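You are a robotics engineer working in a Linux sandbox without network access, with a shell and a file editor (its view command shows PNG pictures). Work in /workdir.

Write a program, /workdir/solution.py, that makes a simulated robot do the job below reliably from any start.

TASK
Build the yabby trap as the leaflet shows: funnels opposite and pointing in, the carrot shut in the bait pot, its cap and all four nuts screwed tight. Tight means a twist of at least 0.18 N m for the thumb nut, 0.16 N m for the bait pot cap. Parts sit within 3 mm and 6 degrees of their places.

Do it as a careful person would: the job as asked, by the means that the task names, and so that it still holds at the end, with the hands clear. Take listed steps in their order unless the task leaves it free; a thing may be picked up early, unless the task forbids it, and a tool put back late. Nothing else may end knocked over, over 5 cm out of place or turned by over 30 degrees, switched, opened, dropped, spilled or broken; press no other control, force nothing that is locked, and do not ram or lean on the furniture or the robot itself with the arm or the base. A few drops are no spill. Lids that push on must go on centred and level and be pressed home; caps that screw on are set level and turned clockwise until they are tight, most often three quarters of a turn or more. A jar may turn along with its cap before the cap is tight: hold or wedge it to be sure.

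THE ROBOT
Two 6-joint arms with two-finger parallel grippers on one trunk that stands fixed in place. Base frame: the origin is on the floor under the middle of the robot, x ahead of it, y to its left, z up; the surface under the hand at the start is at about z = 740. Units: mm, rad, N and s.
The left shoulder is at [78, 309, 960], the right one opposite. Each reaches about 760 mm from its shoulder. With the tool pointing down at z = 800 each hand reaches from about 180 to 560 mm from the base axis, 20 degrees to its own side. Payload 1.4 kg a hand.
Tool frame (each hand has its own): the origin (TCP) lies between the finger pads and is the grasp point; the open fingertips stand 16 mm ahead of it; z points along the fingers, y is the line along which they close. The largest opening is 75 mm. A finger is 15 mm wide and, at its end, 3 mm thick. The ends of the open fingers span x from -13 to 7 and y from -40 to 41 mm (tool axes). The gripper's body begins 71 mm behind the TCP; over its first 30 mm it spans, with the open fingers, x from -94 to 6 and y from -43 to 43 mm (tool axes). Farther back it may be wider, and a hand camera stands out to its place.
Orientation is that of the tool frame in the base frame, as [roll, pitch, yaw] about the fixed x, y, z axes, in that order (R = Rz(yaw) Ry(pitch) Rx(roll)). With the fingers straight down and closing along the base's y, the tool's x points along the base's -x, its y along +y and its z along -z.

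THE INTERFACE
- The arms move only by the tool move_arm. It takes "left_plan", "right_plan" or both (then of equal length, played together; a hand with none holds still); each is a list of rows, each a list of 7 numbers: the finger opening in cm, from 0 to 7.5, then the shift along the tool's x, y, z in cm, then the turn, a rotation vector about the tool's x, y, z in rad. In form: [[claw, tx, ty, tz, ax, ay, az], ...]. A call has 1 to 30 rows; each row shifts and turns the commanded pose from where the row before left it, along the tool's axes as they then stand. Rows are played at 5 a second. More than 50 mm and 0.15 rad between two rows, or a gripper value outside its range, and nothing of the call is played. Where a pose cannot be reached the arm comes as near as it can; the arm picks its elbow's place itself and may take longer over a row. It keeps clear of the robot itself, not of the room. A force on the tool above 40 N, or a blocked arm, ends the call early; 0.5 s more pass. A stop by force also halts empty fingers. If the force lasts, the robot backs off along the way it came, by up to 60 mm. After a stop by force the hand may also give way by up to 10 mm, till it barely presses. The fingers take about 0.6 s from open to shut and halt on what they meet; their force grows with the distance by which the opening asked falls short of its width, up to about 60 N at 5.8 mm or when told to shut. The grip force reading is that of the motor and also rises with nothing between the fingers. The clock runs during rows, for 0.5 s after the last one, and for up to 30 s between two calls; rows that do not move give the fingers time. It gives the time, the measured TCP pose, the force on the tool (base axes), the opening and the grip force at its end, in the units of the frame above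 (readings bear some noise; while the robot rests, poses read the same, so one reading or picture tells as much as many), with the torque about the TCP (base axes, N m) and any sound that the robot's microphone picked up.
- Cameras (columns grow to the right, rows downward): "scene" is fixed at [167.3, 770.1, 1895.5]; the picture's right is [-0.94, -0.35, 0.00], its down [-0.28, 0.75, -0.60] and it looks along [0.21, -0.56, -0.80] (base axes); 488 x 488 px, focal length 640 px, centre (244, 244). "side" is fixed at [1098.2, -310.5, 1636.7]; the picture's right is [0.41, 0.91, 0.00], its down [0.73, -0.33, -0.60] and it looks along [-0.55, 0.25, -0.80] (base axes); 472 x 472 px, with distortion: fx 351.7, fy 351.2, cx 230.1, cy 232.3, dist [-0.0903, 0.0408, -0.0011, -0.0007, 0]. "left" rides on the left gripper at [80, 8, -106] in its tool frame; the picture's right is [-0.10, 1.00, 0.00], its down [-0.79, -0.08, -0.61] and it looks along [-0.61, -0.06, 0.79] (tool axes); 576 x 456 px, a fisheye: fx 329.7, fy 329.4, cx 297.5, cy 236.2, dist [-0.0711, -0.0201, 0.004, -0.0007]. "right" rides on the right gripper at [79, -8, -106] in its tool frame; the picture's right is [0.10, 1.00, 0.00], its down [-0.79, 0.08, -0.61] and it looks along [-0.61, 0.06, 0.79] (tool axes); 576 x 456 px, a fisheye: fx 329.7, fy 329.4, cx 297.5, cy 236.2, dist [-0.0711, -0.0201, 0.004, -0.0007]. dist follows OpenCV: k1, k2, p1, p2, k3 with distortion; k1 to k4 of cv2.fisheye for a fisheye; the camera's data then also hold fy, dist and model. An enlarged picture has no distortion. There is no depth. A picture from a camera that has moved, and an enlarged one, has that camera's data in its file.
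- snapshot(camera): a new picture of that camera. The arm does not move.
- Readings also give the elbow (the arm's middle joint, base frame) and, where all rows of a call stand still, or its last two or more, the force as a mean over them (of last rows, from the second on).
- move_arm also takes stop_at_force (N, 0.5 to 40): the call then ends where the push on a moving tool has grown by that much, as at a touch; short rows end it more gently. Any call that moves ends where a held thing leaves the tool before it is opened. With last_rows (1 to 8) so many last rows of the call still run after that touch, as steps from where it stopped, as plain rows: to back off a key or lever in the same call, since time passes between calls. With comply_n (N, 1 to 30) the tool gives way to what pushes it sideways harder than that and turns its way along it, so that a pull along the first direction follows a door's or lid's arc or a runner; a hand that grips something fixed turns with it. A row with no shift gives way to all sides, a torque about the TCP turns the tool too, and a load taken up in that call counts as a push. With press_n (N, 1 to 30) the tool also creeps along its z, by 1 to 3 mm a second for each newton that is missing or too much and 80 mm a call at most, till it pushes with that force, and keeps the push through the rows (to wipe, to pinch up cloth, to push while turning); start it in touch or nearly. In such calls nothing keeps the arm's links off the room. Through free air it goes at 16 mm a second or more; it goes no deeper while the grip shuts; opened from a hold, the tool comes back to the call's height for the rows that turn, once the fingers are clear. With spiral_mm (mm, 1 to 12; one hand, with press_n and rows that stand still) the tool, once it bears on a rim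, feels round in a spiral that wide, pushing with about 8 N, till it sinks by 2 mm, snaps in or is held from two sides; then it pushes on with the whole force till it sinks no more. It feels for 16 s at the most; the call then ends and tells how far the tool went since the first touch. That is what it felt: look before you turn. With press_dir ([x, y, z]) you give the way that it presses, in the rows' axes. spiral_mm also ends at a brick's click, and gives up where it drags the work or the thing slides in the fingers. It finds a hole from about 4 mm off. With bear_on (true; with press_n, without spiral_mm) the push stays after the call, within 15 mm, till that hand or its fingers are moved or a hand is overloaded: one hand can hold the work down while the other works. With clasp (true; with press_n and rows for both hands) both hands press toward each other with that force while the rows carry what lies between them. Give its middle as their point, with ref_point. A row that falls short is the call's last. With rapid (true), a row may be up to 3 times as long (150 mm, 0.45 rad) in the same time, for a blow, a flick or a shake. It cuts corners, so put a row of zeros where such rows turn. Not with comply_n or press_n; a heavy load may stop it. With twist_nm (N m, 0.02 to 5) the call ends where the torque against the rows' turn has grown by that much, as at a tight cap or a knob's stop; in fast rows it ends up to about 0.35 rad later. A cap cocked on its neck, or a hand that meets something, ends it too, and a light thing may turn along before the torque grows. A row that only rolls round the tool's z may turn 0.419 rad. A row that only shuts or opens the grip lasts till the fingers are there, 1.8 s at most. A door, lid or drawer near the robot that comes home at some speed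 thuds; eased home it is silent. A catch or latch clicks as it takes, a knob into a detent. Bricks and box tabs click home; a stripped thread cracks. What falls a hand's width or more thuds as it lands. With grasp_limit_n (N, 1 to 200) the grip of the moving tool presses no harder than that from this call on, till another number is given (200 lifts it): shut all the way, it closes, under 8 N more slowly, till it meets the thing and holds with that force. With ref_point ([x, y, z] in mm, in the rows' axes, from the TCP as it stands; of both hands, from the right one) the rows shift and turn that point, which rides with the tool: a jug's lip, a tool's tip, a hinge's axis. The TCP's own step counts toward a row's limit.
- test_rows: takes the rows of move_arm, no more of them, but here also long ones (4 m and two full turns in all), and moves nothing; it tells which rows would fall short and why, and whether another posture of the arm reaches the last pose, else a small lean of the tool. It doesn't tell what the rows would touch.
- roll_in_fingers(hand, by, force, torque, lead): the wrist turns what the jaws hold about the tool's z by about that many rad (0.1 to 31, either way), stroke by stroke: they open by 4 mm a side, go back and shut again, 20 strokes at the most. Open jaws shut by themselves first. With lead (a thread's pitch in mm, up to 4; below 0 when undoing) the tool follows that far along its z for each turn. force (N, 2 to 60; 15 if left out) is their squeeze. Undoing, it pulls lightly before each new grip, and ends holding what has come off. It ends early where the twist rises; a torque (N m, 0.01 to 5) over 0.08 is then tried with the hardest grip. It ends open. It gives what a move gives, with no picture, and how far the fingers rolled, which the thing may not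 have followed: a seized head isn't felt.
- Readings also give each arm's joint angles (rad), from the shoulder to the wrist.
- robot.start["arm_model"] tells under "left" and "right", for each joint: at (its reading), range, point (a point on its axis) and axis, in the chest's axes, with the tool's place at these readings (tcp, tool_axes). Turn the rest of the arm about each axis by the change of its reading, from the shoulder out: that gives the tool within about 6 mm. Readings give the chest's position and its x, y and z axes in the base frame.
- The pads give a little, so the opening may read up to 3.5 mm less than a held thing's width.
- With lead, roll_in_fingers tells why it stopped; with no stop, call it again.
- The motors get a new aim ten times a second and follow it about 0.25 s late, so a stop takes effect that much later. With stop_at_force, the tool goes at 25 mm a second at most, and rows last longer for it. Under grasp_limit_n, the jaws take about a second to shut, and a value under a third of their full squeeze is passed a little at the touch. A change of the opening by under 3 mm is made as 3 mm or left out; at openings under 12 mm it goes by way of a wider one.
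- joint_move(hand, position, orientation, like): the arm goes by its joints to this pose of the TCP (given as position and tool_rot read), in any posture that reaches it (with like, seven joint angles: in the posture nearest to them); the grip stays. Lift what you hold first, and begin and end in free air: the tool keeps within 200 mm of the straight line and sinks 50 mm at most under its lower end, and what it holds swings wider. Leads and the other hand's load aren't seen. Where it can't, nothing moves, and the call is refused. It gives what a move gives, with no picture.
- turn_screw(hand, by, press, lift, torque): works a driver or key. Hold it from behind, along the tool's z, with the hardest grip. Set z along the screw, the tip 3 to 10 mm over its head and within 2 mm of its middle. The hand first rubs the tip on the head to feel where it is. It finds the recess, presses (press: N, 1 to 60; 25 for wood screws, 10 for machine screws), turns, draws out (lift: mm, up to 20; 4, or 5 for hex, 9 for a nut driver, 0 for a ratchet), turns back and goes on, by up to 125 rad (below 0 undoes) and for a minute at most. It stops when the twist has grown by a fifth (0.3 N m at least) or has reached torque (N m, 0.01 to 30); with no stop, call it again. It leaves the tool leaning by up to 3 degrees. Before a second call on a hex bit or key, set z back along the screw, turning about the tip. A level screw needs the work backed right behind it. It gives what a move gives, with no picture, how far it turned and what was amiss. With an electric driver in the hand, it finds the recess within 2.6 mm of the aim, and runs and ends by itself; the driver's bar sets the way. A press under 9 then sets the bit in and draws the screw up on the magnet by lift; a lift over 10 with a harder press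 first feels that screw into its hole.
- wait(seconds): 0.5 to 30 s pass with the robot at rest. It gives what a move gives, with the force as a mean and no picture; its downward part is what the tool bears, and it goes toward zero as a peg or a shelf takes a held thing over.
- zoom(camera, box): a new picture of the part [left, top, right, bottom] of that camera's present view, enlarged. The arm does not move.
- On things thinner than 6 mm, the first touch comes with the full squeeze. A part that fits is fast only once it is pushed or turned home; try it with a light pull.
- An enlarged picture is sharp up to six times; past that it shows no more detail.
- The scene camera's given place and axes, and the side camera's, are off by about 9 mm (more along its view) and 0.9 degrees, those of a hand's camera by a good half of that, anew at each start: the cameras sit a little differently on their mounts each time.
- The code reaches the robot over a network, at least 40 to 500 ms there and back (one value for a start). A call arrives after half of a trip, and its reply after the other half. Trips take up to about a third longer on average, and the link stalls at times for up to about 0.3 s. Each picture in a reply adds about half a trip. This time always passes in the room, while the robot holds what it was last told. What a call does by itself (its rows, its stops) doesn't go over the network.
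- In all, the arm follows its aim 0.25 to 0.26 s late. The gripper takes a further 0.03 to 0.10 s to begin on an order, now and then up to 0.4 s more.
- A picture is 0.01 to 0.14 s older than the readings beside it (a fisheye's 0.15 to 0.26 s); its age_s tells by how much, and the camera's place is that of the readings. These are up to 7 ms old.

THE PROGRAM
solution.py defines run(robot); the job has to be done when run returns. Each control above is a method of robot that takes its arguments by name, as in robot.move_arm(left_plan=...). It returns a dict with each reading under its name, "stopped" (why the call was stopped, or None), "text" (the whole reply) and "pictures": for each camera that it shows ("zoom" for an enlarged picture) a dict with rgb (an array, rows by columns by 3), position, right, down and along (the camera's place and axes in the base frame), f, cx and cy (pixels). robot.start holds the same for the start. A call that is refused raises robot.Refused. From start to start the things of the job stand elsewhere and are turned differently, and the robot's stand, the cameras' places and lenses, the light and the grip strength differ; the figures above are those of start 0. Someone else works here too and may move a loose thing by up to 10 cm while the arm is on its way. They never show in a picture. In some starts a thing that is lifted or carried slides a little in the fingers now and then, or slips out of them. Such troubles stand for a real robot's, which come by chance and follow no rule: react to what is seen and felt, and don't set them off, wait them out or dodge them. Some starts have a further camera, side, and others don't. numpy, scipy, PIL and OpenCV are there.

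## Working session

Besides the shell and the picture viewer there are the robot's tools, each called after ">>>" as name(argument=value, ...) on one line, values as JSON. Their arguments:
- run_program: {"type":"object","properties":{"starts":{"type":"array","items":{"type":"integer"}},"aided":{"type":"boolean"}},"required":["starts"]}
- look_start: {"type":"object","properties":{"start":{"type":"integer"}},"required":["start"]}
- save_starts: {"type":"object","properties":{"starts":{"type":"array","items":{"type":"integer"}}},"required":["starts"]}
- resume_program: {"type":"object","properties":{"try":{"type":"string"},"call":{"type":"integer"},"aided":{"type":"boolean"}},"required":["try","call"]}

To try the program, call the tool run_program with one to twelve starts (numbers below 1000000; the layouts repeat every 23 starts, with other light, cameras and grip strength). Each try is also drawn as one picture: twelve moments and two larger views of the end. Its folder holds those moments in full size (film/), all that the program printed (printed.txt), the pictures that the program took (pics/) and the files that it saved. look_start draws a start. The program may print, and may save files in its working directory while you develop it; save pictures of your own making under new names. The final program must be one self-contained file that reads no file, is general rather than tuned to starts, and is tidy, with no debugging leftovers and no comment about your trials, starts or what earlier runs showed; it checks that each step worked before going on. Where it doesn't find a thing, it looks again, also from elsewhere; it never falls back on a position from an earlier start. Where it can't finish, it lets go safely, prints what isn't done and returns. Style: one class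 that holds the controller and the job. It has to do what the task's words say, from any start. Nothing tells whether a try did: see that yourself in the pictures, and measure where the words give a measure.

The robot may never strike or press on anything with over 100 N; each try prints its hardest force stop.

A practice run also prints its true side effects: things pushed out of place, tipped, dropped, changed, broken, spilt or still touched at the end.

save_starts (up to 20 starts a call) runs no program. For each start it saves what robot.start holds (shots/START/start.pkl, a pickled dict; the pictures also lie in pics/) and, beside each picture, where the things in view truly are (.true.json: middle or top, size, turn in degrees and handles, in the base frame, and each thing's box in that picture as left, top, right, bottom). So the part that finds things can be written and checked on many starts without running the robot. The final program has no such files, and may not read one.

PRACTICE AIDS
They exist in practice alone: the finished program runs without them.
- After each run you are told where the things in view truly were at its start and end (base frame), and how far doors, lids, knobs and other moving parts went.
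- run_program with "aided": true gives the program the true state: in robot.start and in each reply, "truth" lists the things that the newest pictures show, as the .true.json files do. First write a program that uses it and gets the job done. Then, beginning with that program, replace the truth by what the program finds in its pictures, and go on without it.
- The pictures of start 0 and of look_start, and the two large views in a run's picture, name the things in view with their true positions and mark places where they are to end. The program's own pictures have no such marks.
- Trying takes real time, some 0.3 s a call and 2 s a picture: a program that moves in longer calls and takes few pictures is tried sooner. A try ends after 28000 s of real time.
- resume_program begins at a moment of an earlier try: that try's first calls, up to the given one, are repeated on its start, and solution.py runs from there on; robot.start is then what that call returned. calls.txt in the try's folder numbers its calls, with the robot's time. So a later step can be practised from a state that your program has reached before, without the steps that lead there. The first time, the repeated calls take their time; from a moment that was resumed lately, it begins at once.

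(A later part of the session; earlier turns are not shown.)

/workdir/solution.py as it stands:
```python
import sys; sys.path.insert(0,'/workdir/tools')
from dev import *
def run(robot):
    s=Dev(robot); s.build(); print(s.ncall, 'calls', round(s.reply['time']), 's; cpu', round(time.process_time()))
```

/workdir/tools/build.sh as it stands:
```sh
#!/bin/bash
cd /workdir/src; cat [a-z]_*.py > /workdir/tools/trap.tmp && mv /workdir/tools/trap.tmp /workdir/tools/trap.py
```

```bash
cd /workdir; tools/build.sh; python3 - <<'E'
import ast,re,collections
src=open('tools/trap.py').read(); t=ast.parse(src)
names=[]
for n in ast.walk(t):
    if isinstance(n,(ast.FunctionDef,ast.ClassDef)): names.append(n.name)
for n in t.body:
    if isinstance(n,ast.Assign):
        for x in ast.walk(n.targets[0]):
            if isinstance(x,ast.Name): names.append(x.id)
    if isinstance(n,(ast.Import,ast.ImportFrom)): names+=[a.asname or a.name for a in n.names]
print('unused:',[n for n in set(names) if len(re.findall(r'\b%s\b'%re.escape(n),src))<2])
for f in ast.walk(t):
    if isinstance(f,ast.FunctionDef):
        st={x.id for x in ast.walk(f) if isinstance(x,ast.Name) and isinstance(x.ctx,ast.Store)}|{a.arg for a in f.args.args}
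        ld={x.id for x in ast.walk(f) if isinstance(x,ast.Name) and isinstance(x.ctx,ast.Load)}
        u=st-ld-{'_','self'}
        if u: print(f.name,u)
print(max(map(len,src.split('\n'))), len(src.split('\n')), re.findall(r'open\(|pickle|start \d+|runs/',src))
E
sed -n '1,160p' src/a_geometry.py; cp tools/trap.py solution.py
```

```text
unused: ['run']
120 2364 []
"""Builds the yabby trap with two soft arms and the cameras on their hands.

One Kalman filter holds the errors of both arms, the mounts of the cameras and the place of
every part; it is fed by fitting edge models of the parts to pictures.  The base is drawn into
the reach of both arms.  Each part is then picked, measured in the hand, felt into its seat and
checked in a picture.  Lengths are in mm, angles in rad, forces in N.
"""
import contextlib
import itertools
import math
import re
from types import SimpleNamespace

import cv2
import numpy as np
from scipy.optimize import linear_sum_assignment
from scipy.sparse.csgraph import dijkstra

PI = math.pi
TABLE = 740.0


# ------------------------------------------------------------------ rigid motions

def spin(axis, angle):
    """Pose(s) turned about the x (0), y (1) or z (2) axis."""
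    angle = np.asarray(angle, float)
    pose = np.tile(np.eye(4), angle.shape + (1, 1))
    i, j = (axis + 1) % 3, (axis + 2) % 3
    pose[..., i, i] = pose[..., j, j] = np.cos(angle)
    pose[..., j, i] = np.sin(angle)
    pose[..., i, j] = -np.sin(angle)
    return pose


def shift(x=0.0, y=0.0, z=0.0):
    """Pose(s) shifted along the axes."""
    x, y, z = np.broadcast_arrays(x, y, z)
    pose = np.tile(np.eye(4), x.shape + (1, 1))
    pose[..., 0, 3], pose[..., 1, 3], pose[..., 2, 3] = x, y, z
    return pose


def inverse(pose):
    return np.linalg.inv(pose)


def motion(vector):
    """The pose of a rotation vector and a shift."""
    pose = shift(*vector[3:])
    pose[:3, :3] = cv2.Rodrigues(np.array(vector[:3], float))[0]
    return pose


def twist(pose):
    """The rotation vector and the shift of a pose."""
    turn = pose[:3, :3]
    axis = np.array([turn[2, 1] - turn[1, 2], turn[0, 2] - turn[2, 0], turn[1, 0] - turn[0, 1]]) / 2
    sine = np.linalg.norm(axis)
    angle = math.atan2(sine, (np.trace(turn) - 1) / 2)
    axis = axis * angle / max(sine, 1e-12) if angle < 3 else cv2.Rodrigues(turn)[0].ravel()
    return np.r_[axis, pose[:3, 3]]


def adjoint(pose):
    """Carries a twist from a body's own axes into those that its pose is given in."""
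    turn = pose[:3, :3]
    return np.block([[turn, np.zeros((3, 3))], [np.cross(pose[:3, 3], turn.T).T, turn]])


def carry(pose, points):
    """Points given in a body's axes, in the axes that its pose(s) is given in."""
    return np.asarray(points, float) @ np.swapaxes(pose[..., :3, :3], -1, -2) + pose[..., None, :3, 3]


def heading(pose):
    return math.atan2(pose[1, 0], pose[0, 0])


def wrap(angle, period=2 * PI):
    return (angle + period / 2) % period - period / 2


def length(vectors):
    return np.sqrt((np.asarray(vectors) ** 2).sum(-1))


def on_table(x, y, yaw=0.0):
    return shift(x, y, TABLE) @ spin(2, yaw)


def between(start, goal, steps, braking=1):
    """Poses on the straight way to a goal; with a braking over 1 they close up toward it."""
    turn, way = twist(inverse(start) @ goal)[:3], goal[:3, 3] - start[:3, 3]
    return np.array([shift(*(way * part)) @ start @ motion(np.r_[turn * part, 0, 0, 0])
                     for part in 1 - np.linspace(1, 0, steps + 1)[1:] ** braking])


# ------------------------------------------------------------------ the arms

SIDE = {"left": 1, "right": -1}
OTHER = {"left": "right", "right": "left"}
DOWN = spin(1, PI)
UPPER_ARM, FOREARM, FOREARM_BEND = 264.0, math.hypot(245, 60), math.atan2(60, 245)
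FLANGE_TO_TOOL = np.array([44.0, 0.0, 166.3])
LOWEST = np.array([-2.583, -1.536, FOREARM_BEND + 0.15, -1.536, 0.035, -2.059])
HIGHEST = np.array([3.019, 2.059, 3.054, 1.536, 3.107, 2.059])
STIFFNESS = np.array([80.0, 80.0, 80.0, 10.0, 10.0, 10.0]) * 1000
FRICTION_LAG = np.array([5.0, 10.5, 5.0, 5.0, 6.0, 5.5]) / 1000
LEVERS = np.array([450, 450, 350, 220, 170, 110])
PLAY = 0.0011
# Typical values and spreads of a joint's offset, play, flex by torque, and backlash by way and by load.
JOINT_ERRORS = np.array([[0] * 6, [0] * 6, [0, 0.7, 1, 6, 3, 0], [-2.3, -0.5, -0.3, 0, -0.7, -0.4],
                         [0, 0, 0, 1, 0.7, 0]]) / 1000
JOINT_SPREADS = np.array([[16] * 6, [PLAY * 1000] * 6, [0.01, 0.7, 1, 4, 4, 0.01], [1.2] + [0.5] * 5,
                          [0.01, 0.01, 0.01, 1, 1, 0.01]]) / 1000
LINK_WEIGHTS = ((1, (0, 0, 130), 15.0), (2, (-50, 0, 120), 10.0), (3, (0, 0, 40), 4.5),
                (4, (0, 0, 20), 4.0), (5, (0, 0, 70), 7.5))


def links(hand, joints):
    """Poses of the six links and of the tool."""
    side, q = SIDE[hand], np.moveaxis(np.asarray(joints, float), -1, 0)
    steps = (shift(60, 300 * side, 960) @ spin(2, -side * q[0]), shift(20) @ spin(1, q[1]),
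             shift(z=UPPER_ARM) @ spin(1, q[2]), shift(-60, 0, 245) @ spin(1, q[3]),
             shift(z=74) @ spin(0, side * (PI / 2 - q[4])), spin(2, -side * q[5]), shift(*FLANGE_TO_TOOL))
    return list(itertools.accumulate(steps, np.matmul))


def solve(hand, tool):
    """Joint angles for tool pose(s), and how far they stay inside their limits."""
    side, turn = SIDE[hand], tool[..., :3, :3]
    wrist = tool[..., :3, 3] - turn @ FLANGE_TO_TOOL - [60, 300 * side, 960]
    bearing = np.arctan2(wrist[..., 1], wrist[..., 0])
    local = spin(2, -bearing)[..., :3, :3] @ turn
    pitch = wrap(np.arctan2(local[..., 0, 2], local[..., 2, 2]) - 2.5) + 2.5
    lean = -np.arcsin(np.clip(local[..., 1, 2], -1, 1))
    rest = (spin(0, -lean) @ spin(1, -pitch))[..., :3, :3] @ local
    roll = np.arctan2(rest[..., 1, 0], rest[..., 0, 0])
    out = length(wrist[..., :2]) - 20 - 74 * np.sin(pitch)
    up = wrist[..., 2] - 74 * np.cos(pitch)
    cosine = (out ** 2 + up ** 2 - UPPER_ARM ** 2 - FOREARM ** 2) / (2 * UPPER_ARM * FOREARM)
    bend = np.arccos(np.clip(cosine, -1, 1))
    shoulder = np.arctan2(out, up) - np.arctan2(FOREARM * np.sin(bend), UPPER_ARM + FOREARM * np.cos(bend))
    elbow = bend + FOREARM_BEND
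    joints = np.stack([-side * bearing, shoulder, elbow, pitch - shoulder - elbow,
                       PI / 2 - side * lean, -side * roll], -1)
    return joints, np.minimum(joints - LOWEST, HIGHEST - joints).min(-1)


def strain(joints):
    """The cost of a rolled wrist and of a stretched elbow, with which the arm would swing."""
    return 0.1 * np.abs(joints[..., 5]) + 4 * np.maximum(1 - joints[..., 2], 0) ** 2


def out_from(hand, pose):
    """How far pose(s) lie from the upright axis of a shoulder."""
    return length(pose[..., :2, 3] - [60, 300 * SIDE[hand]])
```

>>> run_program(starts=[383,384,385,386,387,388,389,390,391,392,393,394])

```text
start 383: the program ran to its end; ended at 2058 s after 1113 calls; force stops 0; side effects: none; picture: runs/055_start383/film.png
truly, at the start (base frame, mm): yabby trap base middle [577.0, 19.0, 811.0], turned -179.0 degrees; corner post middle [317.0, 465.0, 796.0], turned -103.0 degrees; mesh wall middle [484.0, 192.0, 800.0], turned 1.0 degrees; corner post middle [535.0, 454.0, 796.0], turned -89.0 degrees; mesh wall middle [483.0, 246.0, 800.0], turned 1.0 degrees; corner post middle [501.0, 503.0, 796.0], turned -56.0 degrees; funnel wall middle [483.0, 309.0, 800.0], turned 1.0 degrees; corner post middle [470.0, 409.0, 796.0], turned -109.0 degrees; funnel wall middle [482.0, 363.0, 800.0], turned 1.0 degrees; carrot chunk middle [403.0, -247.0, 764.0], turned 166.0 degrees; top rim middle [656.0, -276.0, 764.0], turned -82.0 degrees; thumb nut middle [476.0, -260.0, 746.0], turned -11.0 degrees; thumb nut middle [441.0, -412.0, 746.0], turned -95.0 degrees; thumb nut middle [372.0, 76.0, 746.0], turned -11.0 degrees; thumb nut middle [333.0, 3.0, 746.0], turned 24.0 degrees; bait pot cap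 middle [371.0, -425.0, 752.0], turned 8.0 degrees
truly, at the end (base frame, mm): yabby trap base middle [329.0, 1.0, 811.0], turned 180.0 degrees; corner post middle [441.0, 113.0, 806.0], turned -91.0 degrees; mesh wall middle [440.0, 1.0, 808.0], turned -90.0 degrees; corner post middle [217.0, 113.0, 806.0], turned -92.0 degrees; mesh wall middle [217.0, 2.0, 808.0], turned -90.0 degrees; corner post middle [440.0, -111.0, 806.0], turned 176.0 degrees; funnel wall middle [328.0, -101.0, 808.0], turned 0.0 degrees; corner post middle [216.0, -110.0, 806.0], turned 92.0 degrees; funnel wall middle [330.0, 104.0, 808.0], turned 180.0 degrees; top rim middle [329.0, 1.0, 886.0], turned 0.0 degrees; thumb nut middle [440.0, -112.0, 876.0], turned -7.0 degrees; thumb nut middle [442.0, 112.0, 876.0], turned -58.0 degrees; thumb nut middle [218.0, 114.0, 876.0], turned -104.0 degrees; thumb nut middle [216.0, -110.0, 876.0], turned 30.0 degrees; bait pot cap middle [329.0, 1.0, 791.0], turned 5.0 degrees; wall rack middle [483.0, 272.0, 755.0], turned 1.0 degrees
Setback: the post has been moved.
Setback: the left arm was stopped on its way.
The trap is built.

start 384: the program ran to its end; ended at 2302 s after 1101 calls; force stops 0; side effects: none; picture: runs/055_start384/film.png
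truly, at the start (base frame, mm): yabby trap base middle [623.0, -22.0, 811.0], turned -84.0 degrees; corner post middle [618.0, 429.0, 796.0], turned -73.0 degrees; mesh wall middle [557.0, 175.0, 800.0], turned 12.0 degrees; corner post middle [374.0, 409.0, 796.0], turned -99.0 degrees; mesh wall middle [546.0, 227.0, 800.0], turned 12.0 degrees; corner post middle [569.0, 480.0, 796.0], turned -84.0 degrees; funnel wall middle [532.0, 289.0, 800.0], turned 12.0 degrees; corner post middle [427.0, 431.0, 796.0], turned -77.0 degrees; funnel wall middle [521.0, 342.0, 800.0], turned 12.0 degrees; carrot chunk middle [476.0, -499.0, 764.0], turned -89.0 degrees; top rim middle [669.0, -311.0, 764.0], turned 180.0 degrees; thumb nut middle [334.0, 80.0, 746.0], turned 10.0 degrees; thumb nut middle [626.0, -583.0, 746.0], turned 155.0 degrees; thumb nut middle [501.0, -255.0, 746.0], turned -56.0 degrees; thumb nut middle [418.0, -22.0, 746.0], turned 1.0 degrees; bait pot cap middle [370.0, -159.0, 752.0], turned -62.0 degrees
truly, at the end (base frame, mm): yabby trap base middle [320.0, -5.0, 811.0], turned -91.0 degrees; corner post middle [207.0, -116.0, 806.0], turned -90.0 degrees; mesh wall middle [432.0, -6.0, 808.0], turned -91.0 degrees; corner post middle [433.0, 105.0, 806.0], turned -88.0 degrees; mesh wall middle [208.0, -4.0, 808.0], turned -90.0 degrees; corner post middle [431.0, -119.0, 806.0], turned 177.0 degrees; funnel wall middle [319.0, -109.0, 808.0], turned -1.0 degrees; corner post middle [209.0, 107.0, 806.0], turned -92.0 degrees; funnel wall middle [321.0, 98.0, 808.0], turned 179.0 degrees; top rim middle [319.0, -6.0, 886.0], turned 179.0 degrees; thumb nut middle [210.0, 108.0, 876.0], turned -99.0 degrees; thumb nut middle [434.0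, 105.0, 876.0], turned -126.0 degrees; thumb nut middle [431.0, -119.0, 876.0], turned -52.0 degrees; thumb nut middle [207.0, -116.0, 876.0], turned -40.0 degrees; bait pot cap middle [320.0, -5.0, 791.0], turned -87.0 degrees; wall rack middle [541.0, 252.0, 755.0], turned 12.0 degrees
Setback: the post stands 7 mm too high.
Setback: the rim is not where it was.
The trap is built.

start 385: the program ran to its end; ended at 2280 s after 1061 calls; force stops 0; side effects: none; picture: runs/055_start385/film.png
truly, at the start (base frame, mm): yabby trap base middle [623.0, 7.0, 811.0], turned -94.0 degrees; corner post middle [401.0, 452.0, 796.0], turned -91.0 degrees; mesh wall middle [571.0, 186.0, 800.0], turned 1.0 degrees; corner post middle [397.0, 364.0, 796.0], turned -87.0 degrees; mesh wall middle [570.0, 240.0, 800.0], turned 1.0 degrees; corner post middle [695.0, 431.0, 796.0], turned -71.0 degrees; funnel wall middle [568.0, 303.0, 800.0], turned 1.0 degrees; corner post middle [505.0, 430.0, 796.0], turned -80.0 degrees; funnel wall middle [566.0, 357.0, 800.0], turned 1.0 degrees; carrot chunk middle [530.0, -482.0, 764.0], turned 138.0 degrees; top rim middle [694.0, -273.0, 764.0], turned -88.0 degrees; thumb nut middle [522.0, -304.0, 746.0], turned 92.0 degrees; thumb nut middle [396.0, 50.0, 746.0], turned 177.0 degrees; thumb nut middle [442.0, -32.0, 746.0], turned 167.0 degrees; thumb nut middle [721.0, -493.0, 746.0], turned 38.0 degrees; bait pot cap middle [381.0, -341.0, 752.0], turned 58.0 degrees
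truly, at the end (base frame, mm): yabby trap base middle [328.0, -2.0, 811.0], turned -92.0 degrees; corner post middle [436.0, -117.0, 806.0], turned 178.0 degrees; mesh wall middle [440.0, -5.0, 808.0], turned -92.0 degrees; corner post middle [212.0, -110.0, 806.0], turned -90.0 degrees; mesh wall middle [216.0, 2.0, 808.0], turned -92.0 degrees; corner post middle [443.0, 107.0, 806.0], turned -94.0 degrees; funnel wall middle [324.0, -104.0, 808.0], turned -2.0 degrees; corner post middle [219.0, 114.0, 806.0], turned -93.0 degrees; funnel wall middle [332.0, 101.0, 808.0], turned 178.0 degrees; top rim middle [327.0, -1.0, 886.0], turned -2.0 degrees; thumb nut middle [436.0, -117.0, 876.0], turned 98.0 degrees; thumb nut middle [220.0, 114.0, 876.0], turned 93.0 degrees; thumb nut middle [212.0, -110.0, 876.0], turned 108.0 degrees; thumb nut middle [443.0, 107.0, 876.0], turned 100.0 degrees; bait pot cap middle [328.0, -2.0, 791.0], turned 54.0 degrees; wall rack middle [569.0, 266.0, 755.0], turned 2.0 degrees
Setback: the cap is not where it was.
The trap is built.

start 386: the program ran to its end; ended at 2027 s after 1024 calls; force stops 0; side effects: none; picture: runs/055_start386/film.png
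truly, at the start (base frame, mm): yabby trap base middle [574.0, 14.0, 811.0], turned 0.0 degrees; corner post middle [349.0, 446.0, 796.0], turned -53.0 degrees; mesh wall middle [502.0, 183.0, 800.0], turned -2.0 degrees; corner post middle [369.0, 356.0, 796.0], turned -103.0 degrees; mesh wall middle [504.0, 237.0, 800.0], turned -2.0 degrees; corner post middle [476.0, 471.0, 796.0], turned -99.0 degrees; funnel wall middle [506.0, 300.0, 800.0], turned -2.0 degrees; corner post middle [445.0, 404.0, 796.0], turned -111.0 degrees; funnel wall middle [508.0, 354.0, 800.0], turned -2.0 degrees; carrot chunk middle [377.0, -276.0, 764.0], turned -135.0 degrees; top rim middle [672.0, -319.0, 764.0], turned 90.0 degrees; thumb nut middle [382.0, 121.0, 746.0], turned 137.0 degrees; thumb nut middle [536.0, -542.0, 746.0], turned -77.0 degrees; thumb nut middle [469.0, -167.0, 746.0], turned 158.0 degrees; thumb nut middle [324.0, -303.0, 746.0], turned -114.0 degrees; bait pot cap middle [390.0, -388.0, 752.0], turned 136.0 degrees
truly, at the end (base frame, mm): yabby trap base middle [328.0, -1.0, 811.0], turned -1.0 degrees; corner post middle [219.0, 114.0, 806.0], turned -93.0 degrees; mesh wall middle [439.0, -2.0, 808.0], turned -91.0 degrees; corner post middle [213.0, -110.0, 806.0], turned -91.0 degrees; mesh wall middle [216.0, 2.0, 808.0], turned -92.0 degrees; corner post middle [437.0, -115.0, 806.0], turned 177.0 degrees; funnel wall middle [326.0, -103.0, 808.0], turned -1.0 degrees; corner post middle [443.0, 109.0, 806.0], turned -92.0 degrees; funnel wall middle [331.0, 102.0, 808.0], turned 179.0 degrees; top rim middle [329.0, -1.0, 886.0], turned 179.0 degrees; thumb nut middle [443.0, 109.0, 876.0], turned 103.0 degrees; thumb nut middle [219.0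, 114.0, 876.0], turned 4.0 degrees; thumb nut middle [214.0, -110.0, 876.0], turned -165.0 degrees; thumb nut middle [437.0, -115.0, 876.0], turned -110.0 degrees; bait pot cap middle [328.0, -1.0, 791.0], turned 95.0 degrees; wall rack middle [506.0, 267.0, 755.0], turned -1.0 degrees
Setback: the post stands 6 mm too high.
Setback: the rim is not where it was.
The trap is built.

start 387: the program ran to its end; ended at 2292 s after 1217 calls; force stops 0; side effects: none; picture: runs/055_start387/film.png
truly, at the start (base frame, mm): yabby trap base middle [301.0, 7.0, 811.0], turned -177.0 degrees; corner post middle [362.0, 451.0, 796.0], turned -102.0 degrees; mesh wall middle [556.0, 143.0, 800.0], turned 2.0 degrees; corner post middle [420.0, 386.0, 796.0], turned -99.0 degrees; mesh wall middle [554.0, 197.0, 800.0], turned 2.0 degrees; corner post middle [465.0, 511.0, 796.0], turned -89.0 degrees; funnel wall middle [551.0, 260.0, 800.0], turned 2.0 degrees; corner post middle [354.0, 334.0, 796.0], turned -70.0 degrees; funnel wall middle [550.0, 314.0, 800.0], turned 2.0 degrees; carrot chunk middle [428.0, -336.0, 764.0], turned -105.0 degrees; top rim middle [767.0, -253.0, 764.0], turned -5.0 degrees; thumb nut middle [344.0, -422.0, 746.0], turned 110.0 degrees; thumb nut middle [302.0, -204.0, 746.0], turned 41.0 degrees; thumb nut middle [543.0, -369.0, 746.0], turned -108.0 degrees; thumb nut middle [521.0, -574.0, 746.0], turned -37.0 degrees; bait pot cap middle [497.0, -134.0, 752.0], turned -16.0 degrees
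truly, at the end (base frame, mm): yabby trap base middle [321.0, 1.0, 811.0], turned 180.0 degrees; corner post middle [433.0, -111.0, 806.0], turned 179.0 degrees; mesh wall middle [433.0, 0.0, 808.0], turned -90.0 degrees; corner post middle [209.0, 113.0, 806.0], turned -91.0 degrees; mesh wall middle [209.0, 1.0, 808.0], turned -90.0 degrees; corner post middle [433.0, 113.0, 806.0], turned -87.0 degrees; funnel wall middle [320.0, -102.0, 808.0], turned 0.0 degrees; corner post middle [208.0, -111.0, 806.0], turned -90.0 degrees; funnel wall middle [321.0, 103.0, 808.0], turned 180.0 degrees; top rim middle [321.0, 0.0, 886.0], turned 0.0 degrees; thumb nut middle [433.0, 112.0, 876.0], turned -177.0 degrees; thumb nut middle [433.0, -112.0, 876.0], turned -78.0 degrees; thumb nut middle [209.0, -111.0, 876.0], turned 98.0 degrees; thumb nut middle [209.0, 113.0, 876.0], turned 43.0 degrees; bait pot cap middle [321.0, 1.0, 791.0], turned -39.0 degrees; wall rack middle [553.0, 223.0, 755.0], turned 2.0 degrees
Setback: the nut slipped out of the fingers.
Setback: the nut is not where it was.
Setback: the nut slipped out of the fingers.
The trap is built.

start 388: the program ran to its end; ended at 2163 s after 1173 calls; force stops 0; side effects: none; picture: runs/055_start388/film.png
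truly, at the start (base frame, mm): yabby trap base middle [571.0, 62.0, 811.0], turned -91.0 degrees; corner post middle [361.0, 490.0, 796.0], turned -93.0 degrees; mesh wall middle [544.0, 233.0, 800.0], turned 3.0 degrees; corner post middle [465.0, 454.0, 796.0], turned -118.0 degrees; mesh wall middle [541.0, 287.0, 800.0], turned 3.0 degrees; corner post middle [501.0, 533.0, 796.0], turned -77.0 degrees; funnel wall middle [537.0, 350.0, 800.0], turned 3.0 degrees; corner post middle [543.0, 500.0, 796.0], turned -81.0 degrees; funnel wall middle [534.0, 404.0, 800.0], turned 3.0 degrees; carrot chunk middle [397.0, -197.0, 764.0], turned -119.0 degrees; top rim middle [700.0, -314.0, 764.0], turned 85.0 degrees; thumb nut middle [351.0, 115.0, 746.0], turned -100.0 degrees; thumb nut middle [401.0, -365.0, 746.0], turned -52.0 degrees; thumb nut middle [374.0, -53.0, 746.0], turned -54.0 degrees; thumb nut middle [518.0, -393.0, 746.0], turned -145.0 degrees; bait pot cap middle [435.0, -273.0, 752.0], turned 136.0 degrees
truly, at the end (base frame, mm): yabby trap base middle [337.0, -2.0, 811.0], turned -88.0 degrees; corner post middle [452.0, -110.0, 806.0], turned -179.0 degrees; mesh wall middle [448.0, 2.0, 808.0], turned -88.0 degrees; corner post middle [446.0, 114.0, 806.0], turned -88.0 degrees; mesh wall middle [225.0, -4.0, 808.0], turned -88.0 degrees; corner post middle [228.0, -117.0, 806.0], turned -177.0 degrees; funnel wall middle [340.0, -104.0, 808.0], turned 2.0 degrees; corner post middle [222.0, 108.0, 806.0], turned -89.0 degrees; funnel wall middle [334.0, 102.0, 808.0], turned -178.0 degrees; top rim middle [336.0, -1.0, 886.0], turned -178.0 degrees; thumb nut middle [222.0, 107.0, 876.0], turned 49.0 degrees; thumb nut middle [452.0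, -110.0, 876.0], turned -24.0 degrees; thumb nut middle [228.0, -117.0, 876.0], turned -175.0 degrees; thumb nut middle [446.0, 113.0, 876.0], turned 126.0 degrees; bait pot cap middle [337.0, -2.0, 791.0], turned 128.0 degrees; wall rack middle [539.0, 312.0, 755.0], turned 3.0 degrees
Setback: the post stands 6 mm too high.
The trap is built.

start 389: the program ran to its end; ended at 2186 s after 1138 calls; force stops 0; side effects: none; picture: runs/055_start389/film.png
truly, at the start (base frame, mm): yabby trap base middle [620.0, 104.0, 811.0], turned -85.0 degrees; corner post middle [346.0, 433.0, 796.0], turned -123.0 degrees; mesh wall middle [526.0, 285.0, 800.0], turned -3.0 degrees; corner post middle [606.0, 524.0, 796.0], turned -110.0 degrees; mesh wall middle [529.0, 339.0, 800.0], turned -3.0 degrees; corner post middle [649.0, 548.0, 796.0], turned -99.0 degrees; funnel wall middle [533.0, 402.0, 800.0], turned -3.0 degrees; corner post middle [513.0, 546.0, 796.0], turned -84.0 degrees; funnel wall middle [536.0, 456.0, 800.0], turned -3.0 degrees; carrot chunk middle [386.0, -242.0, 764.0], turned 101.0 degrees; top rim middle [673.0, -229.0, 764.0], turned -93.0 degrees; thumb nut middle [380.0, -143.0, 746.0], turned -170.0 degrees; thumb nut middle [301.0, -88.0, 746.0], turned 6.0 degrees; thumb nut middle [523.0, -410.0, 746.0], turned 60.0 degrees; thumb nut middle [351.0, -317.0, 746.0], turned -88.0 degrees; bait pot cap middle [410.0, -21.0, 752.0], turned 92.0 degrees
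truly, at the end (base frame, mm): yabby trap base middle [320.0, 4.0, 811.0], turned -88.0 degrees; corner post middle [204.0, 113.0, 806.0], turned -178.0 degrees; mesh wall middle [431.0, 7.0, 808.0], turned -88.0 degrees; corner post middle [435.0, -104.0, 806.0], turned 179.0 degrees; mesh wall middle [208.0, 1.0, 808.0], turned -88.0 degrees; corner post middle [210.0, -111.0, 806.0], turned -178.0 degrees; funnel wall middle [322.0, -99.0, 808.0], turned 2.0 degrees; corner post middle [429.0, 120.0, 806.0], turned -89.0 degrees; funnel wall middle [317.0, 108.0, 808.0], turned -178.0 degrees; top rim middle [319.0, 3.0, 886.0], turned 2.0 degrees; thumb nut middle [428.0, 119.0, 876.0], turned 101.0 degrees; thumb nut middle [211.0, -111.0, 876.0], turned -46.0 degrees; thumb nut middle [204.0, 113.0, 876.0], turned 30.0 degrees; thumb nut middle [435.0, -105.0, 876.0], turned -79.0 degrees; bait pot cap middle [320.0, 4.0, 791.0], turned 48.0 degrees; wall rack middle [531.0, 364.0, 755.0], turned -3.0 degrees
The trap is built.

start 390: the program ran to its end; ended at 2429 s after 1145 calls; force stops 0; side effects: none; picture: runs/055_start390/film.png
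truly, at the start (base frame, mm): yabby trap base middle [411.0, 402.0, 811.0], turned -41.0 degrees; corner post middle [-20.0, 568.0, 796.0], turned -61.0 degrees; mesh wall middle [253.0, 525.0, 800.0], turned 44.0 degrees; corner post middle [40.0, 547.0, 796.0], turned -61.0 degrees; mesh wall middle [216.0, 564.0, 800.0], turned 44.0 degrees; corner post middle [-25.0, 627.0, 796.0], turned -81.0 degrees; funnel wall middle [172.0, 610.0, 800.0], turned 44.0 degrees; corner post middle [94.0, 700.0, 796.0], turned -63.0 degrees; funnel wall middle [135.0, 648.0, 800.0], turned 44.0 degrees; carrot chunk middle [391.0, -82.0, 764.0], turned 70.0 degrees; top rim middle [592.0, 165.0, 764.0], turned -48.0 degrees; thumb nut middle [279.0, 213.0, 746.0], turned -79.0 degrees; thumb nut middle [273.0, 121.0, 746.0], turned 49.0 degrees; thumb nut middle [476.0, 44.0, 746.0], turned 28.0 degrees; thumb nut middle [247.0, 161.0, 746.0], turned 159.0 degrees; bait pot cap middle [665.0, -51.0, 752.0], turned 80.0 degrees
truly, at the end (base frame, mm): yabby trap base middle [331.0, 20.0, 811.0], turned -2.0 degrees; corner post middle [214.0, -87.0, 806.0], turned -91.0 degrees; mesh wall middle [219.0, 25.0, 808.0], turned -92.0 degrees; corner post middle [447.0, 128.0, 806.0], turned -92.0 degrees; mesh wall middle [442.0, 16.0, 808.0], turned -92.0 degrees; corner post middle [223.0, 136.0, 806.0], turned 178.0 degrees; funnel wall middle [326.0, -82.0, 808.0], turned -2.0 degrees; corner post middle [439.0, -96.0, 806.0], turned -96.0 degrees; funnel wall middle [335.0, 123.0, 808.0], turned 178.0 degrees; top rim middle [332.0, 21.0, 886.0], turned -2.0 degrees; thumb nut middle [447.0, 128.0, 876.0], turned -93.0 degrees; thumb nut middle [215.0, -87.0, 876.0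], turned 114.0 degrees; thumb nut middle [223.0, 136.0, 876.0], turned 78.0 degrees; thumb nut middle [439.0, -96.0, 876.0], turned 128.0 degrees; bait pot cap middle [331.0, 20.0, 791.0], turned 32.0 degrees; wall rack middle [195.0, 587.0, 755.0], turned 44.0 degrees
Setback: the nut is not where it was.
Setback: the nut slipped out of the fingers.
Setback: the post stands 7 mm too high.
The trap is built.

start 391: the program ran to its end; ended at 2116 s after 982 calls; force stops 0; side effects: none; picture: runs/055_start391/film.png
truly, at the start (base frame, mm): yabby trap base middle [588.0, -44.0, 811.0], turned -91.0 degrees; corner post middle [363.0, 331.0, 796.0], turned -104.0 degrees; mesh wall middle [550.0, 136.0, 800.0], turned 4.0 degrees; corner post middle [613.0, 405.0, 796.0], turned -123.0 degrees; mesh wall middle [546.0, 190.0, 800.0], turned 4.0 degrees; corner post middle [481.0, 392.0, 796.0], turned -119.0 degrees; funnel wall middle [541.0, 253.0, 800.0], turned 4.0 degrees; corner post middle [535.0, 365.0, 796.0], turned -114.0 degrees; funnel wall middle [537.0, 307.0, 800.0], turned 4.0 degrees; carrot chunk middle [399.0, -448.0, 764.0], turned 129.0 degrees; top rim middle [716.0, -431.0, 764.0], turned -1.0 degrees; thumb nut middle [566.0, -226.0, 746.0], turned -148.0 degrees; thumb nut middle [497.0, -278.0, 746.0], turned -42.0 degrees; thumb nut middle [361.0, 4.0, 746.0], turned -156.0 degrees; thumb nut middle [508.0, -442.0, 746.0], turned -153.0 degrees; bait pot cap middle [364.0, -307.0, 752.0], turned -96.0 degrees
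truly, at the end (base frame, mm): yabby trap base middle [328.0, -26.0, 811.0], turned -91.0 degrees; corner post middle [214.0, -137.0, 806.0], turned -91.0 degrees; mesh wall middle [216.0, -24.0, 808.0], turned -91.0 degrees; corner post middle [438.0, -140.0, 806.0], turned -180.0 degrees; mesh wall middle [440.0, -27.0, 808.0], turned -91.0 degrees; corner post middle [442.0, 85.0, 806.0], turned -87.0 degrees; funnel wall middle [328.0, -129.0, 808.0], turned -1.0 degrees; corner post middle [217.0, 87.0, 806.0], turned 178.0 degrees; funnel wall middle [330.0, 77.0, 808.0], turned 179.0 degrees; top rim middle [327.0, -27.0, 886.0], turned -1.0 degrees; thumb nut middle [442.0, 85.0, 876.0], turned -163.0 degrees; thumb nut middle [215.0, -136.0, 876.0], turned -19.0 degrees; thumb nut middle [218.0, 88.0, 876.0], turned 160.0 degrees; thumb nut middle [439.0, -139.0, 876.0], turned -133.0 degrees; bait pot cap middle [328.0, -26.0, 791.0], turned -106.0 degrees; wall rack middle [544.0, 215.0, 755.0], turned 4.0 degrees
The trap is built.

start 392: the program ran to its end; ended at 2317 s after 1092 calls; force stops 0; side effects: none; picture: runs/055_start392/film.png
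truly, at the start (base frame, mm): yabby trap base middle [571.0, 102.0, 811.0], turned -82.0 degrees; corner post middle [348.0, 592.0, 796.0], turned -88.0 degrees; mesh wall middle [502.0, 292.0, 800.0], turned 3.0 degrees; corner post middle [309.0, 486.0, 796.0], turned -111.0 degrees; mesh wall middle [500.0, 346.0, 800.0], turned 3.0 degrees; corner post middle [482.0, 614.0, 796.0], turned -59.0 degrees; funnel wall middle [497.0, 409.0, 800.0], turned 3.0 degrees; corner post middle [510.0, 537.0, 796.0], turned -80.0 degrees; funnel wall middle [494.0, 463.0, 800.0], turned 3.0 degrees; carrot chunk middle [639.0, -403.0, 764.0], turned -81.0 degrees; top rim middle [585.0, -208.0, 764.0], turned -81.0 degrees; thumb nut middle [310.0, -175.0, 746.0], turned -104.0 degrees; thumb nut middle [558.0, -501.0, 746.0], turned 53.0 degrees; thumb nut middle [329.0, -18.0, 746.0], turned 48.0 degrees; thumb nut middle [318.0, 119.0, 746.0], turned 136.0 degrees; bait pot cap middle [382.0, -145.0, 752.0], turned -89.0 degrees
truly, at the end (base frame, mm): yabby trap base middle [319.0, 39.0, 811.0], turned -88.0 degrees; corner post middle [434.0, -69.0, 806.0], turned 179.0 degrees; mesh wall middle [430.0, 43.0, 808.0], turned -88.0 degrees; corner post middle [210.0, -76.0, 806.0], turned -177.0 degrees; mesh wall middle [206.0, 35.0, 808.0], turned -88.0 degrees; corner post middle [427.0, 154.0, 806.0], turned -87.0 degrees; funnel wall middle [321.0, -63.0, 808.0], turned 2.0 degrees; corner post middle [203.0, 147.0, 806.0], turned -88.0 degrees; funnel wall middle [316.0, 142.0, 808.0], turned -178.0 degrees; top rim middle [320.0, 38.0, 886.0], turned 2.0 degrees; thumb nut middle [434.0, -69.0, 876.0], turned 150.0 degrees; thumb nut middle [203.0,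 147.0, 876.0], turned 81.0 degrees; thumb nut middle [210.0, -76.0, 876.0], turned 60.0 degrees; thumb nut middle [427.0, 155.0, 876.0], turned 82.0 degrees; bait pot cap middle [319.0, 39.0, 791.0], turned -89.0 degrees; wall rack middle [499.0, 376.0, 755.0], turned 3.0 degrees
Setback: the funnel wall is not where it was.
The trap is built.

start 393: the program ran to its end; ended at 437 s after 210 calls; force stops 0; side effects: none; picture: runs/055_start393/film.png
truly, at the start (base frame, mm): yabby trap base middle [610.0, 52.0, 811.0], turned -97.0 degrees; corner post middle [351.0, 443.0, 796.0], turned -120.0 degrees; mesh wall middle [556.0, 237.0, 800.0], turned 4.0 degrees; corner post middle [391.0, 382.0, 796.0], turned -98.0 degrees; mesh wall middle [552.0, 291.0, 800.0], turned 4.0 degrees; corner post middle [443.0, 519.0, 796.0], turned -52.0 degrees; funnel wall middle [548.0, 354.0, 800.0], turned 4.0 degrees; corner post middle [661.0, 483.0, 796.0], turned -82.0 degrees; funnel wall middle [544.0, 407.0, 800.0], turned 4.0 degrees; carrot chunk middle [493.0, -367.0, 764.0], turned 157.0 degrees; top rim middle [740.0, -278.0, 764.0], turned -17.0 degrees; thumb nut middle [504.0, -247.0, 746.0], turned 36.0 degrees; thumb nut middle [368.0, -115.0, 746.0], turned 107.0 degrees; thumb nut middle [248.0, -197.0, 746.0], turned 43.0 degrees; thumb nut middle [517.0, -525.0, 746.0], turned 108.0 degrees; bait pot cap middle [365.0, -267.0, 752.0], turned -46.0 degrees
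truly, at the end (base frame, mm): yabby trap base middle [315.0, 3.0, 811.0], turned -90.0 degrees; corner post middle [351.0, 443.0, 796.0], turned -120.0 degrees; mesh wall middle [556.0, 237.0, 800.0], turned 4.0 degrees; corner post middle [391.0, 382.0, 796.0], turned -98.0 degrees; mesh wall middle [552.0, 291.0, 800.0], turned 4.0 degrees; corner post middle [433.0, 203.0, 751.0], turned 26.0 degrees; funnel wall middle [548.0, 354.0, 800.0], turned 4.0 degrees; corner post middle [661.0, 483.0, 796.0], turned -82.0 degrees; funnel wall middle [544.0, 407.0, 800.0], turned 4.0 degrees; top rim middle [740.0, -278.0, 764.0], turned -17.0 degrees; thumb nut middle [504.0, -247.0, 746.0], turned 36.0 degrees; thumb nut middle [291.0, -383.0, 746.0], turned 53.0 degrees; thumb nut middle [248.0, -197.0, 746.0], turned 43.0 degrees; thumb nut middle [517.0, -525.0, 746.0], turned 108.0 degrees; bait pot cap middle [315.0, 3.0, 791.0], turned -53.0 degrees; wall rack middle [550.0, 315.0, 755.0], turned 4.0 degrees
Setback: the post slipped out of the fingers.
Setback: the post is not seen in its seat.
Setback: the post has toppled where it cannot be righted.
Setback: the post has toppled where it cannot be righted.
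Setback: the post has toppled where it cannot be righted.
Setback: the post has toppled where it cannot be righted.
Setback: the post has toppled where it cannot be righted.
Setback: the post has toppled where it cannot be righted.
Stopped because the post has toppled where it cannot be righted. Not done: rim, nut, nut, nut, nut, post, post, post, post, mesh wall, mesh wall, funnel wall, funnel wall.

start 394: the program ran to its end; ended at 2545 s after 1078 calls; force stops 0; side effects: none; picture: runs/055_start394/film.png
truly, at the start (base frame, mm): yabby trap base middle [423.0, 211.0, 811.0], turned -93.0 degrees; corner post middle [316.0, 569.0, 796.0], turned -85.0 degrees; mesh wall middle [509.0, 383.0, 800.0], turned -1.0 degrees; corner post middle [360.0, 636.0, 796.0], turned -127.0 degrees; mesh wall middle [510.0, 437.0, 800.0], turned -1.0 degrees; corner post middle [549.0, 694.0, 796.0], turned -83.0 degrees; funnel wall middle [511.0, 501.0, 800.0], turned -1.0 degrees; corner post middle [365.0, 535.0, 796.0], turned -79.0 degrees; funnel wall middle [512.0, 555.0, 800.0], turned -1.0 degrees; carrot chunk middle [453.0, -284.0, 764.0], turned 124.0 degrees; top rim middle [725.0, -97.0, 764.0], turned -15.0 degrees; thumb nut middle [320.0, -119.0, 746.0], turned 15.0 degrees; thumb nut middle [652.0, 108.0, 746.0], turned -66.0 degrees; thumb nut middle [314.0, -5.0, 746.0], turned -105.0 degrees; thumb nut middle [506.0, -56.0, 746.0], turned -143.0 degrees; bait pot cap middle [650.0, -304.0, 752.0], turned 5.0 degrees
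truly, at the end (base frame, mm): yabby trap base middle [330.0, 2.0, 811.0], turned -90.0 degrees; corner post middle [218.0, -110.0, 806.0], turned -179.0 degrees; mesh wall middle [441.0, 2.0, 808.0], turned -90.0 degrees; corner post middle [441.0, 114.0, 806.0], turned -179.0 degrees; mesh wall middle [217.0, 1.0, 808.0], turned -90.0 degrees; corner post middle [442.0, -110.0, 806.0], turned 178.0 degrees; funnel wall middle [329.0, -101.0, 808.0], turned 0.0 degrees; corner post middle [217.0, 113.0, 806.0], turned -91.0 degrees; funnel wall middle [329.0, 105.0, 808.0], turned -180.0 degrees; top rim middle [331.0, 3.0, 886.0], turned 0.0 degrees; thumb nut middle [217.0, 114.0, 876.0], turned -42.0 degrees; thumb nut middle [441.0, 114.0, 876.0], turned -140.0 degrees; thumb nut middle [218.0, -110.0, 876.0], turned -114.0 degrees; thumb nut middle [442.0, -110.0, 876.0], turned 167.0 degrees; bait pot cap middle [330.0, 2.0, 791.0], turned 1.0 degrees; wall rack middle [512.0, 465.0, 755.0], turned 0.0 degrees
Setback: the nut is not where it was.
The trap is built.
```

```bash
cd /workdir; wc -l solution.py src/*.py; diff -r src /tmp/src_054 && echo same; cmp solution.py tools/trap.py && echo clean; ls runs/055_start393 runs/055_start393/film; cat runs/055_start393/printed.txt; tail -30 runs/055_start393/calls.txt
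```

```text
  2363 solution.py
   546 src/a_geometry.py
   400 src/b_vision.py
   472 src/c_core.py
   207 src/d_find.py
   295 src/e_handle.py
   295 src/f_fit.py
   148 src/g_job.py
  4726 total
same
clean
runs/055_start393:
calls.txt
film
film.png
pics
printed.txt
solution.py

runs/055_start393/film:
00_0s.png
01_24s.png
02_62s.png
03_87s.png
04_107s.png
05_149s.png
06_184s.png
07_252s.png
08_324s.png
09_394s.png
10_419s.png
11_437s.png
Setback: the post slipped out of the fingers.
Setback: the post is not seen in its seat.
Setback: the post has toppled where it cannot be righted.
Setback: the post has toppled where it cannot be righted.
Setback: the post has toppled where it cannot be righted.
Setback: the post has toppled where it cannot be righted.
Setback: the post has toppled where it cannot be righted.
Setback: the post has toppled where it cannot be righted.
Stopped because the post has toppled where it cannot be righted. Not done: rim, nut, nut, nut, nut, post, post, post, post, mesh wall, mesh wall, funnel wall, funnel wall.
181 387.1 s snapshot
182 388.4 s zoom
183 394.3 s move_arm
184 394.6 s snapshot
185 395.2 s zoom
186 398.9 s move_arm
187 399.3 s snapshot
188 400.1 s zoom
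189 403.9 s move_arm
190 404.2 s snapshot
191 405.3 s zoom
192 406.1 s zoom
193 406.9 s zoom
194 407.7 s snapshot
195 408.7 s zoom
196 409.6 s snapshot
197 410.1 s snapshot
198 412.0 s snapshot
199 412.5 s snapshot
200 414.3 s snapshot
201 414.8 s snapshot
202 416.7 s snapshot
203 417.3 s snapshot
204 419.1 s snapshot
205 419.6 s snapshot
206 421.5 s snapshot
207 422.0 s snapshot
208 428.5 s move_arm
209 435.4 s move_arm
210 437.0 s move_arm
```

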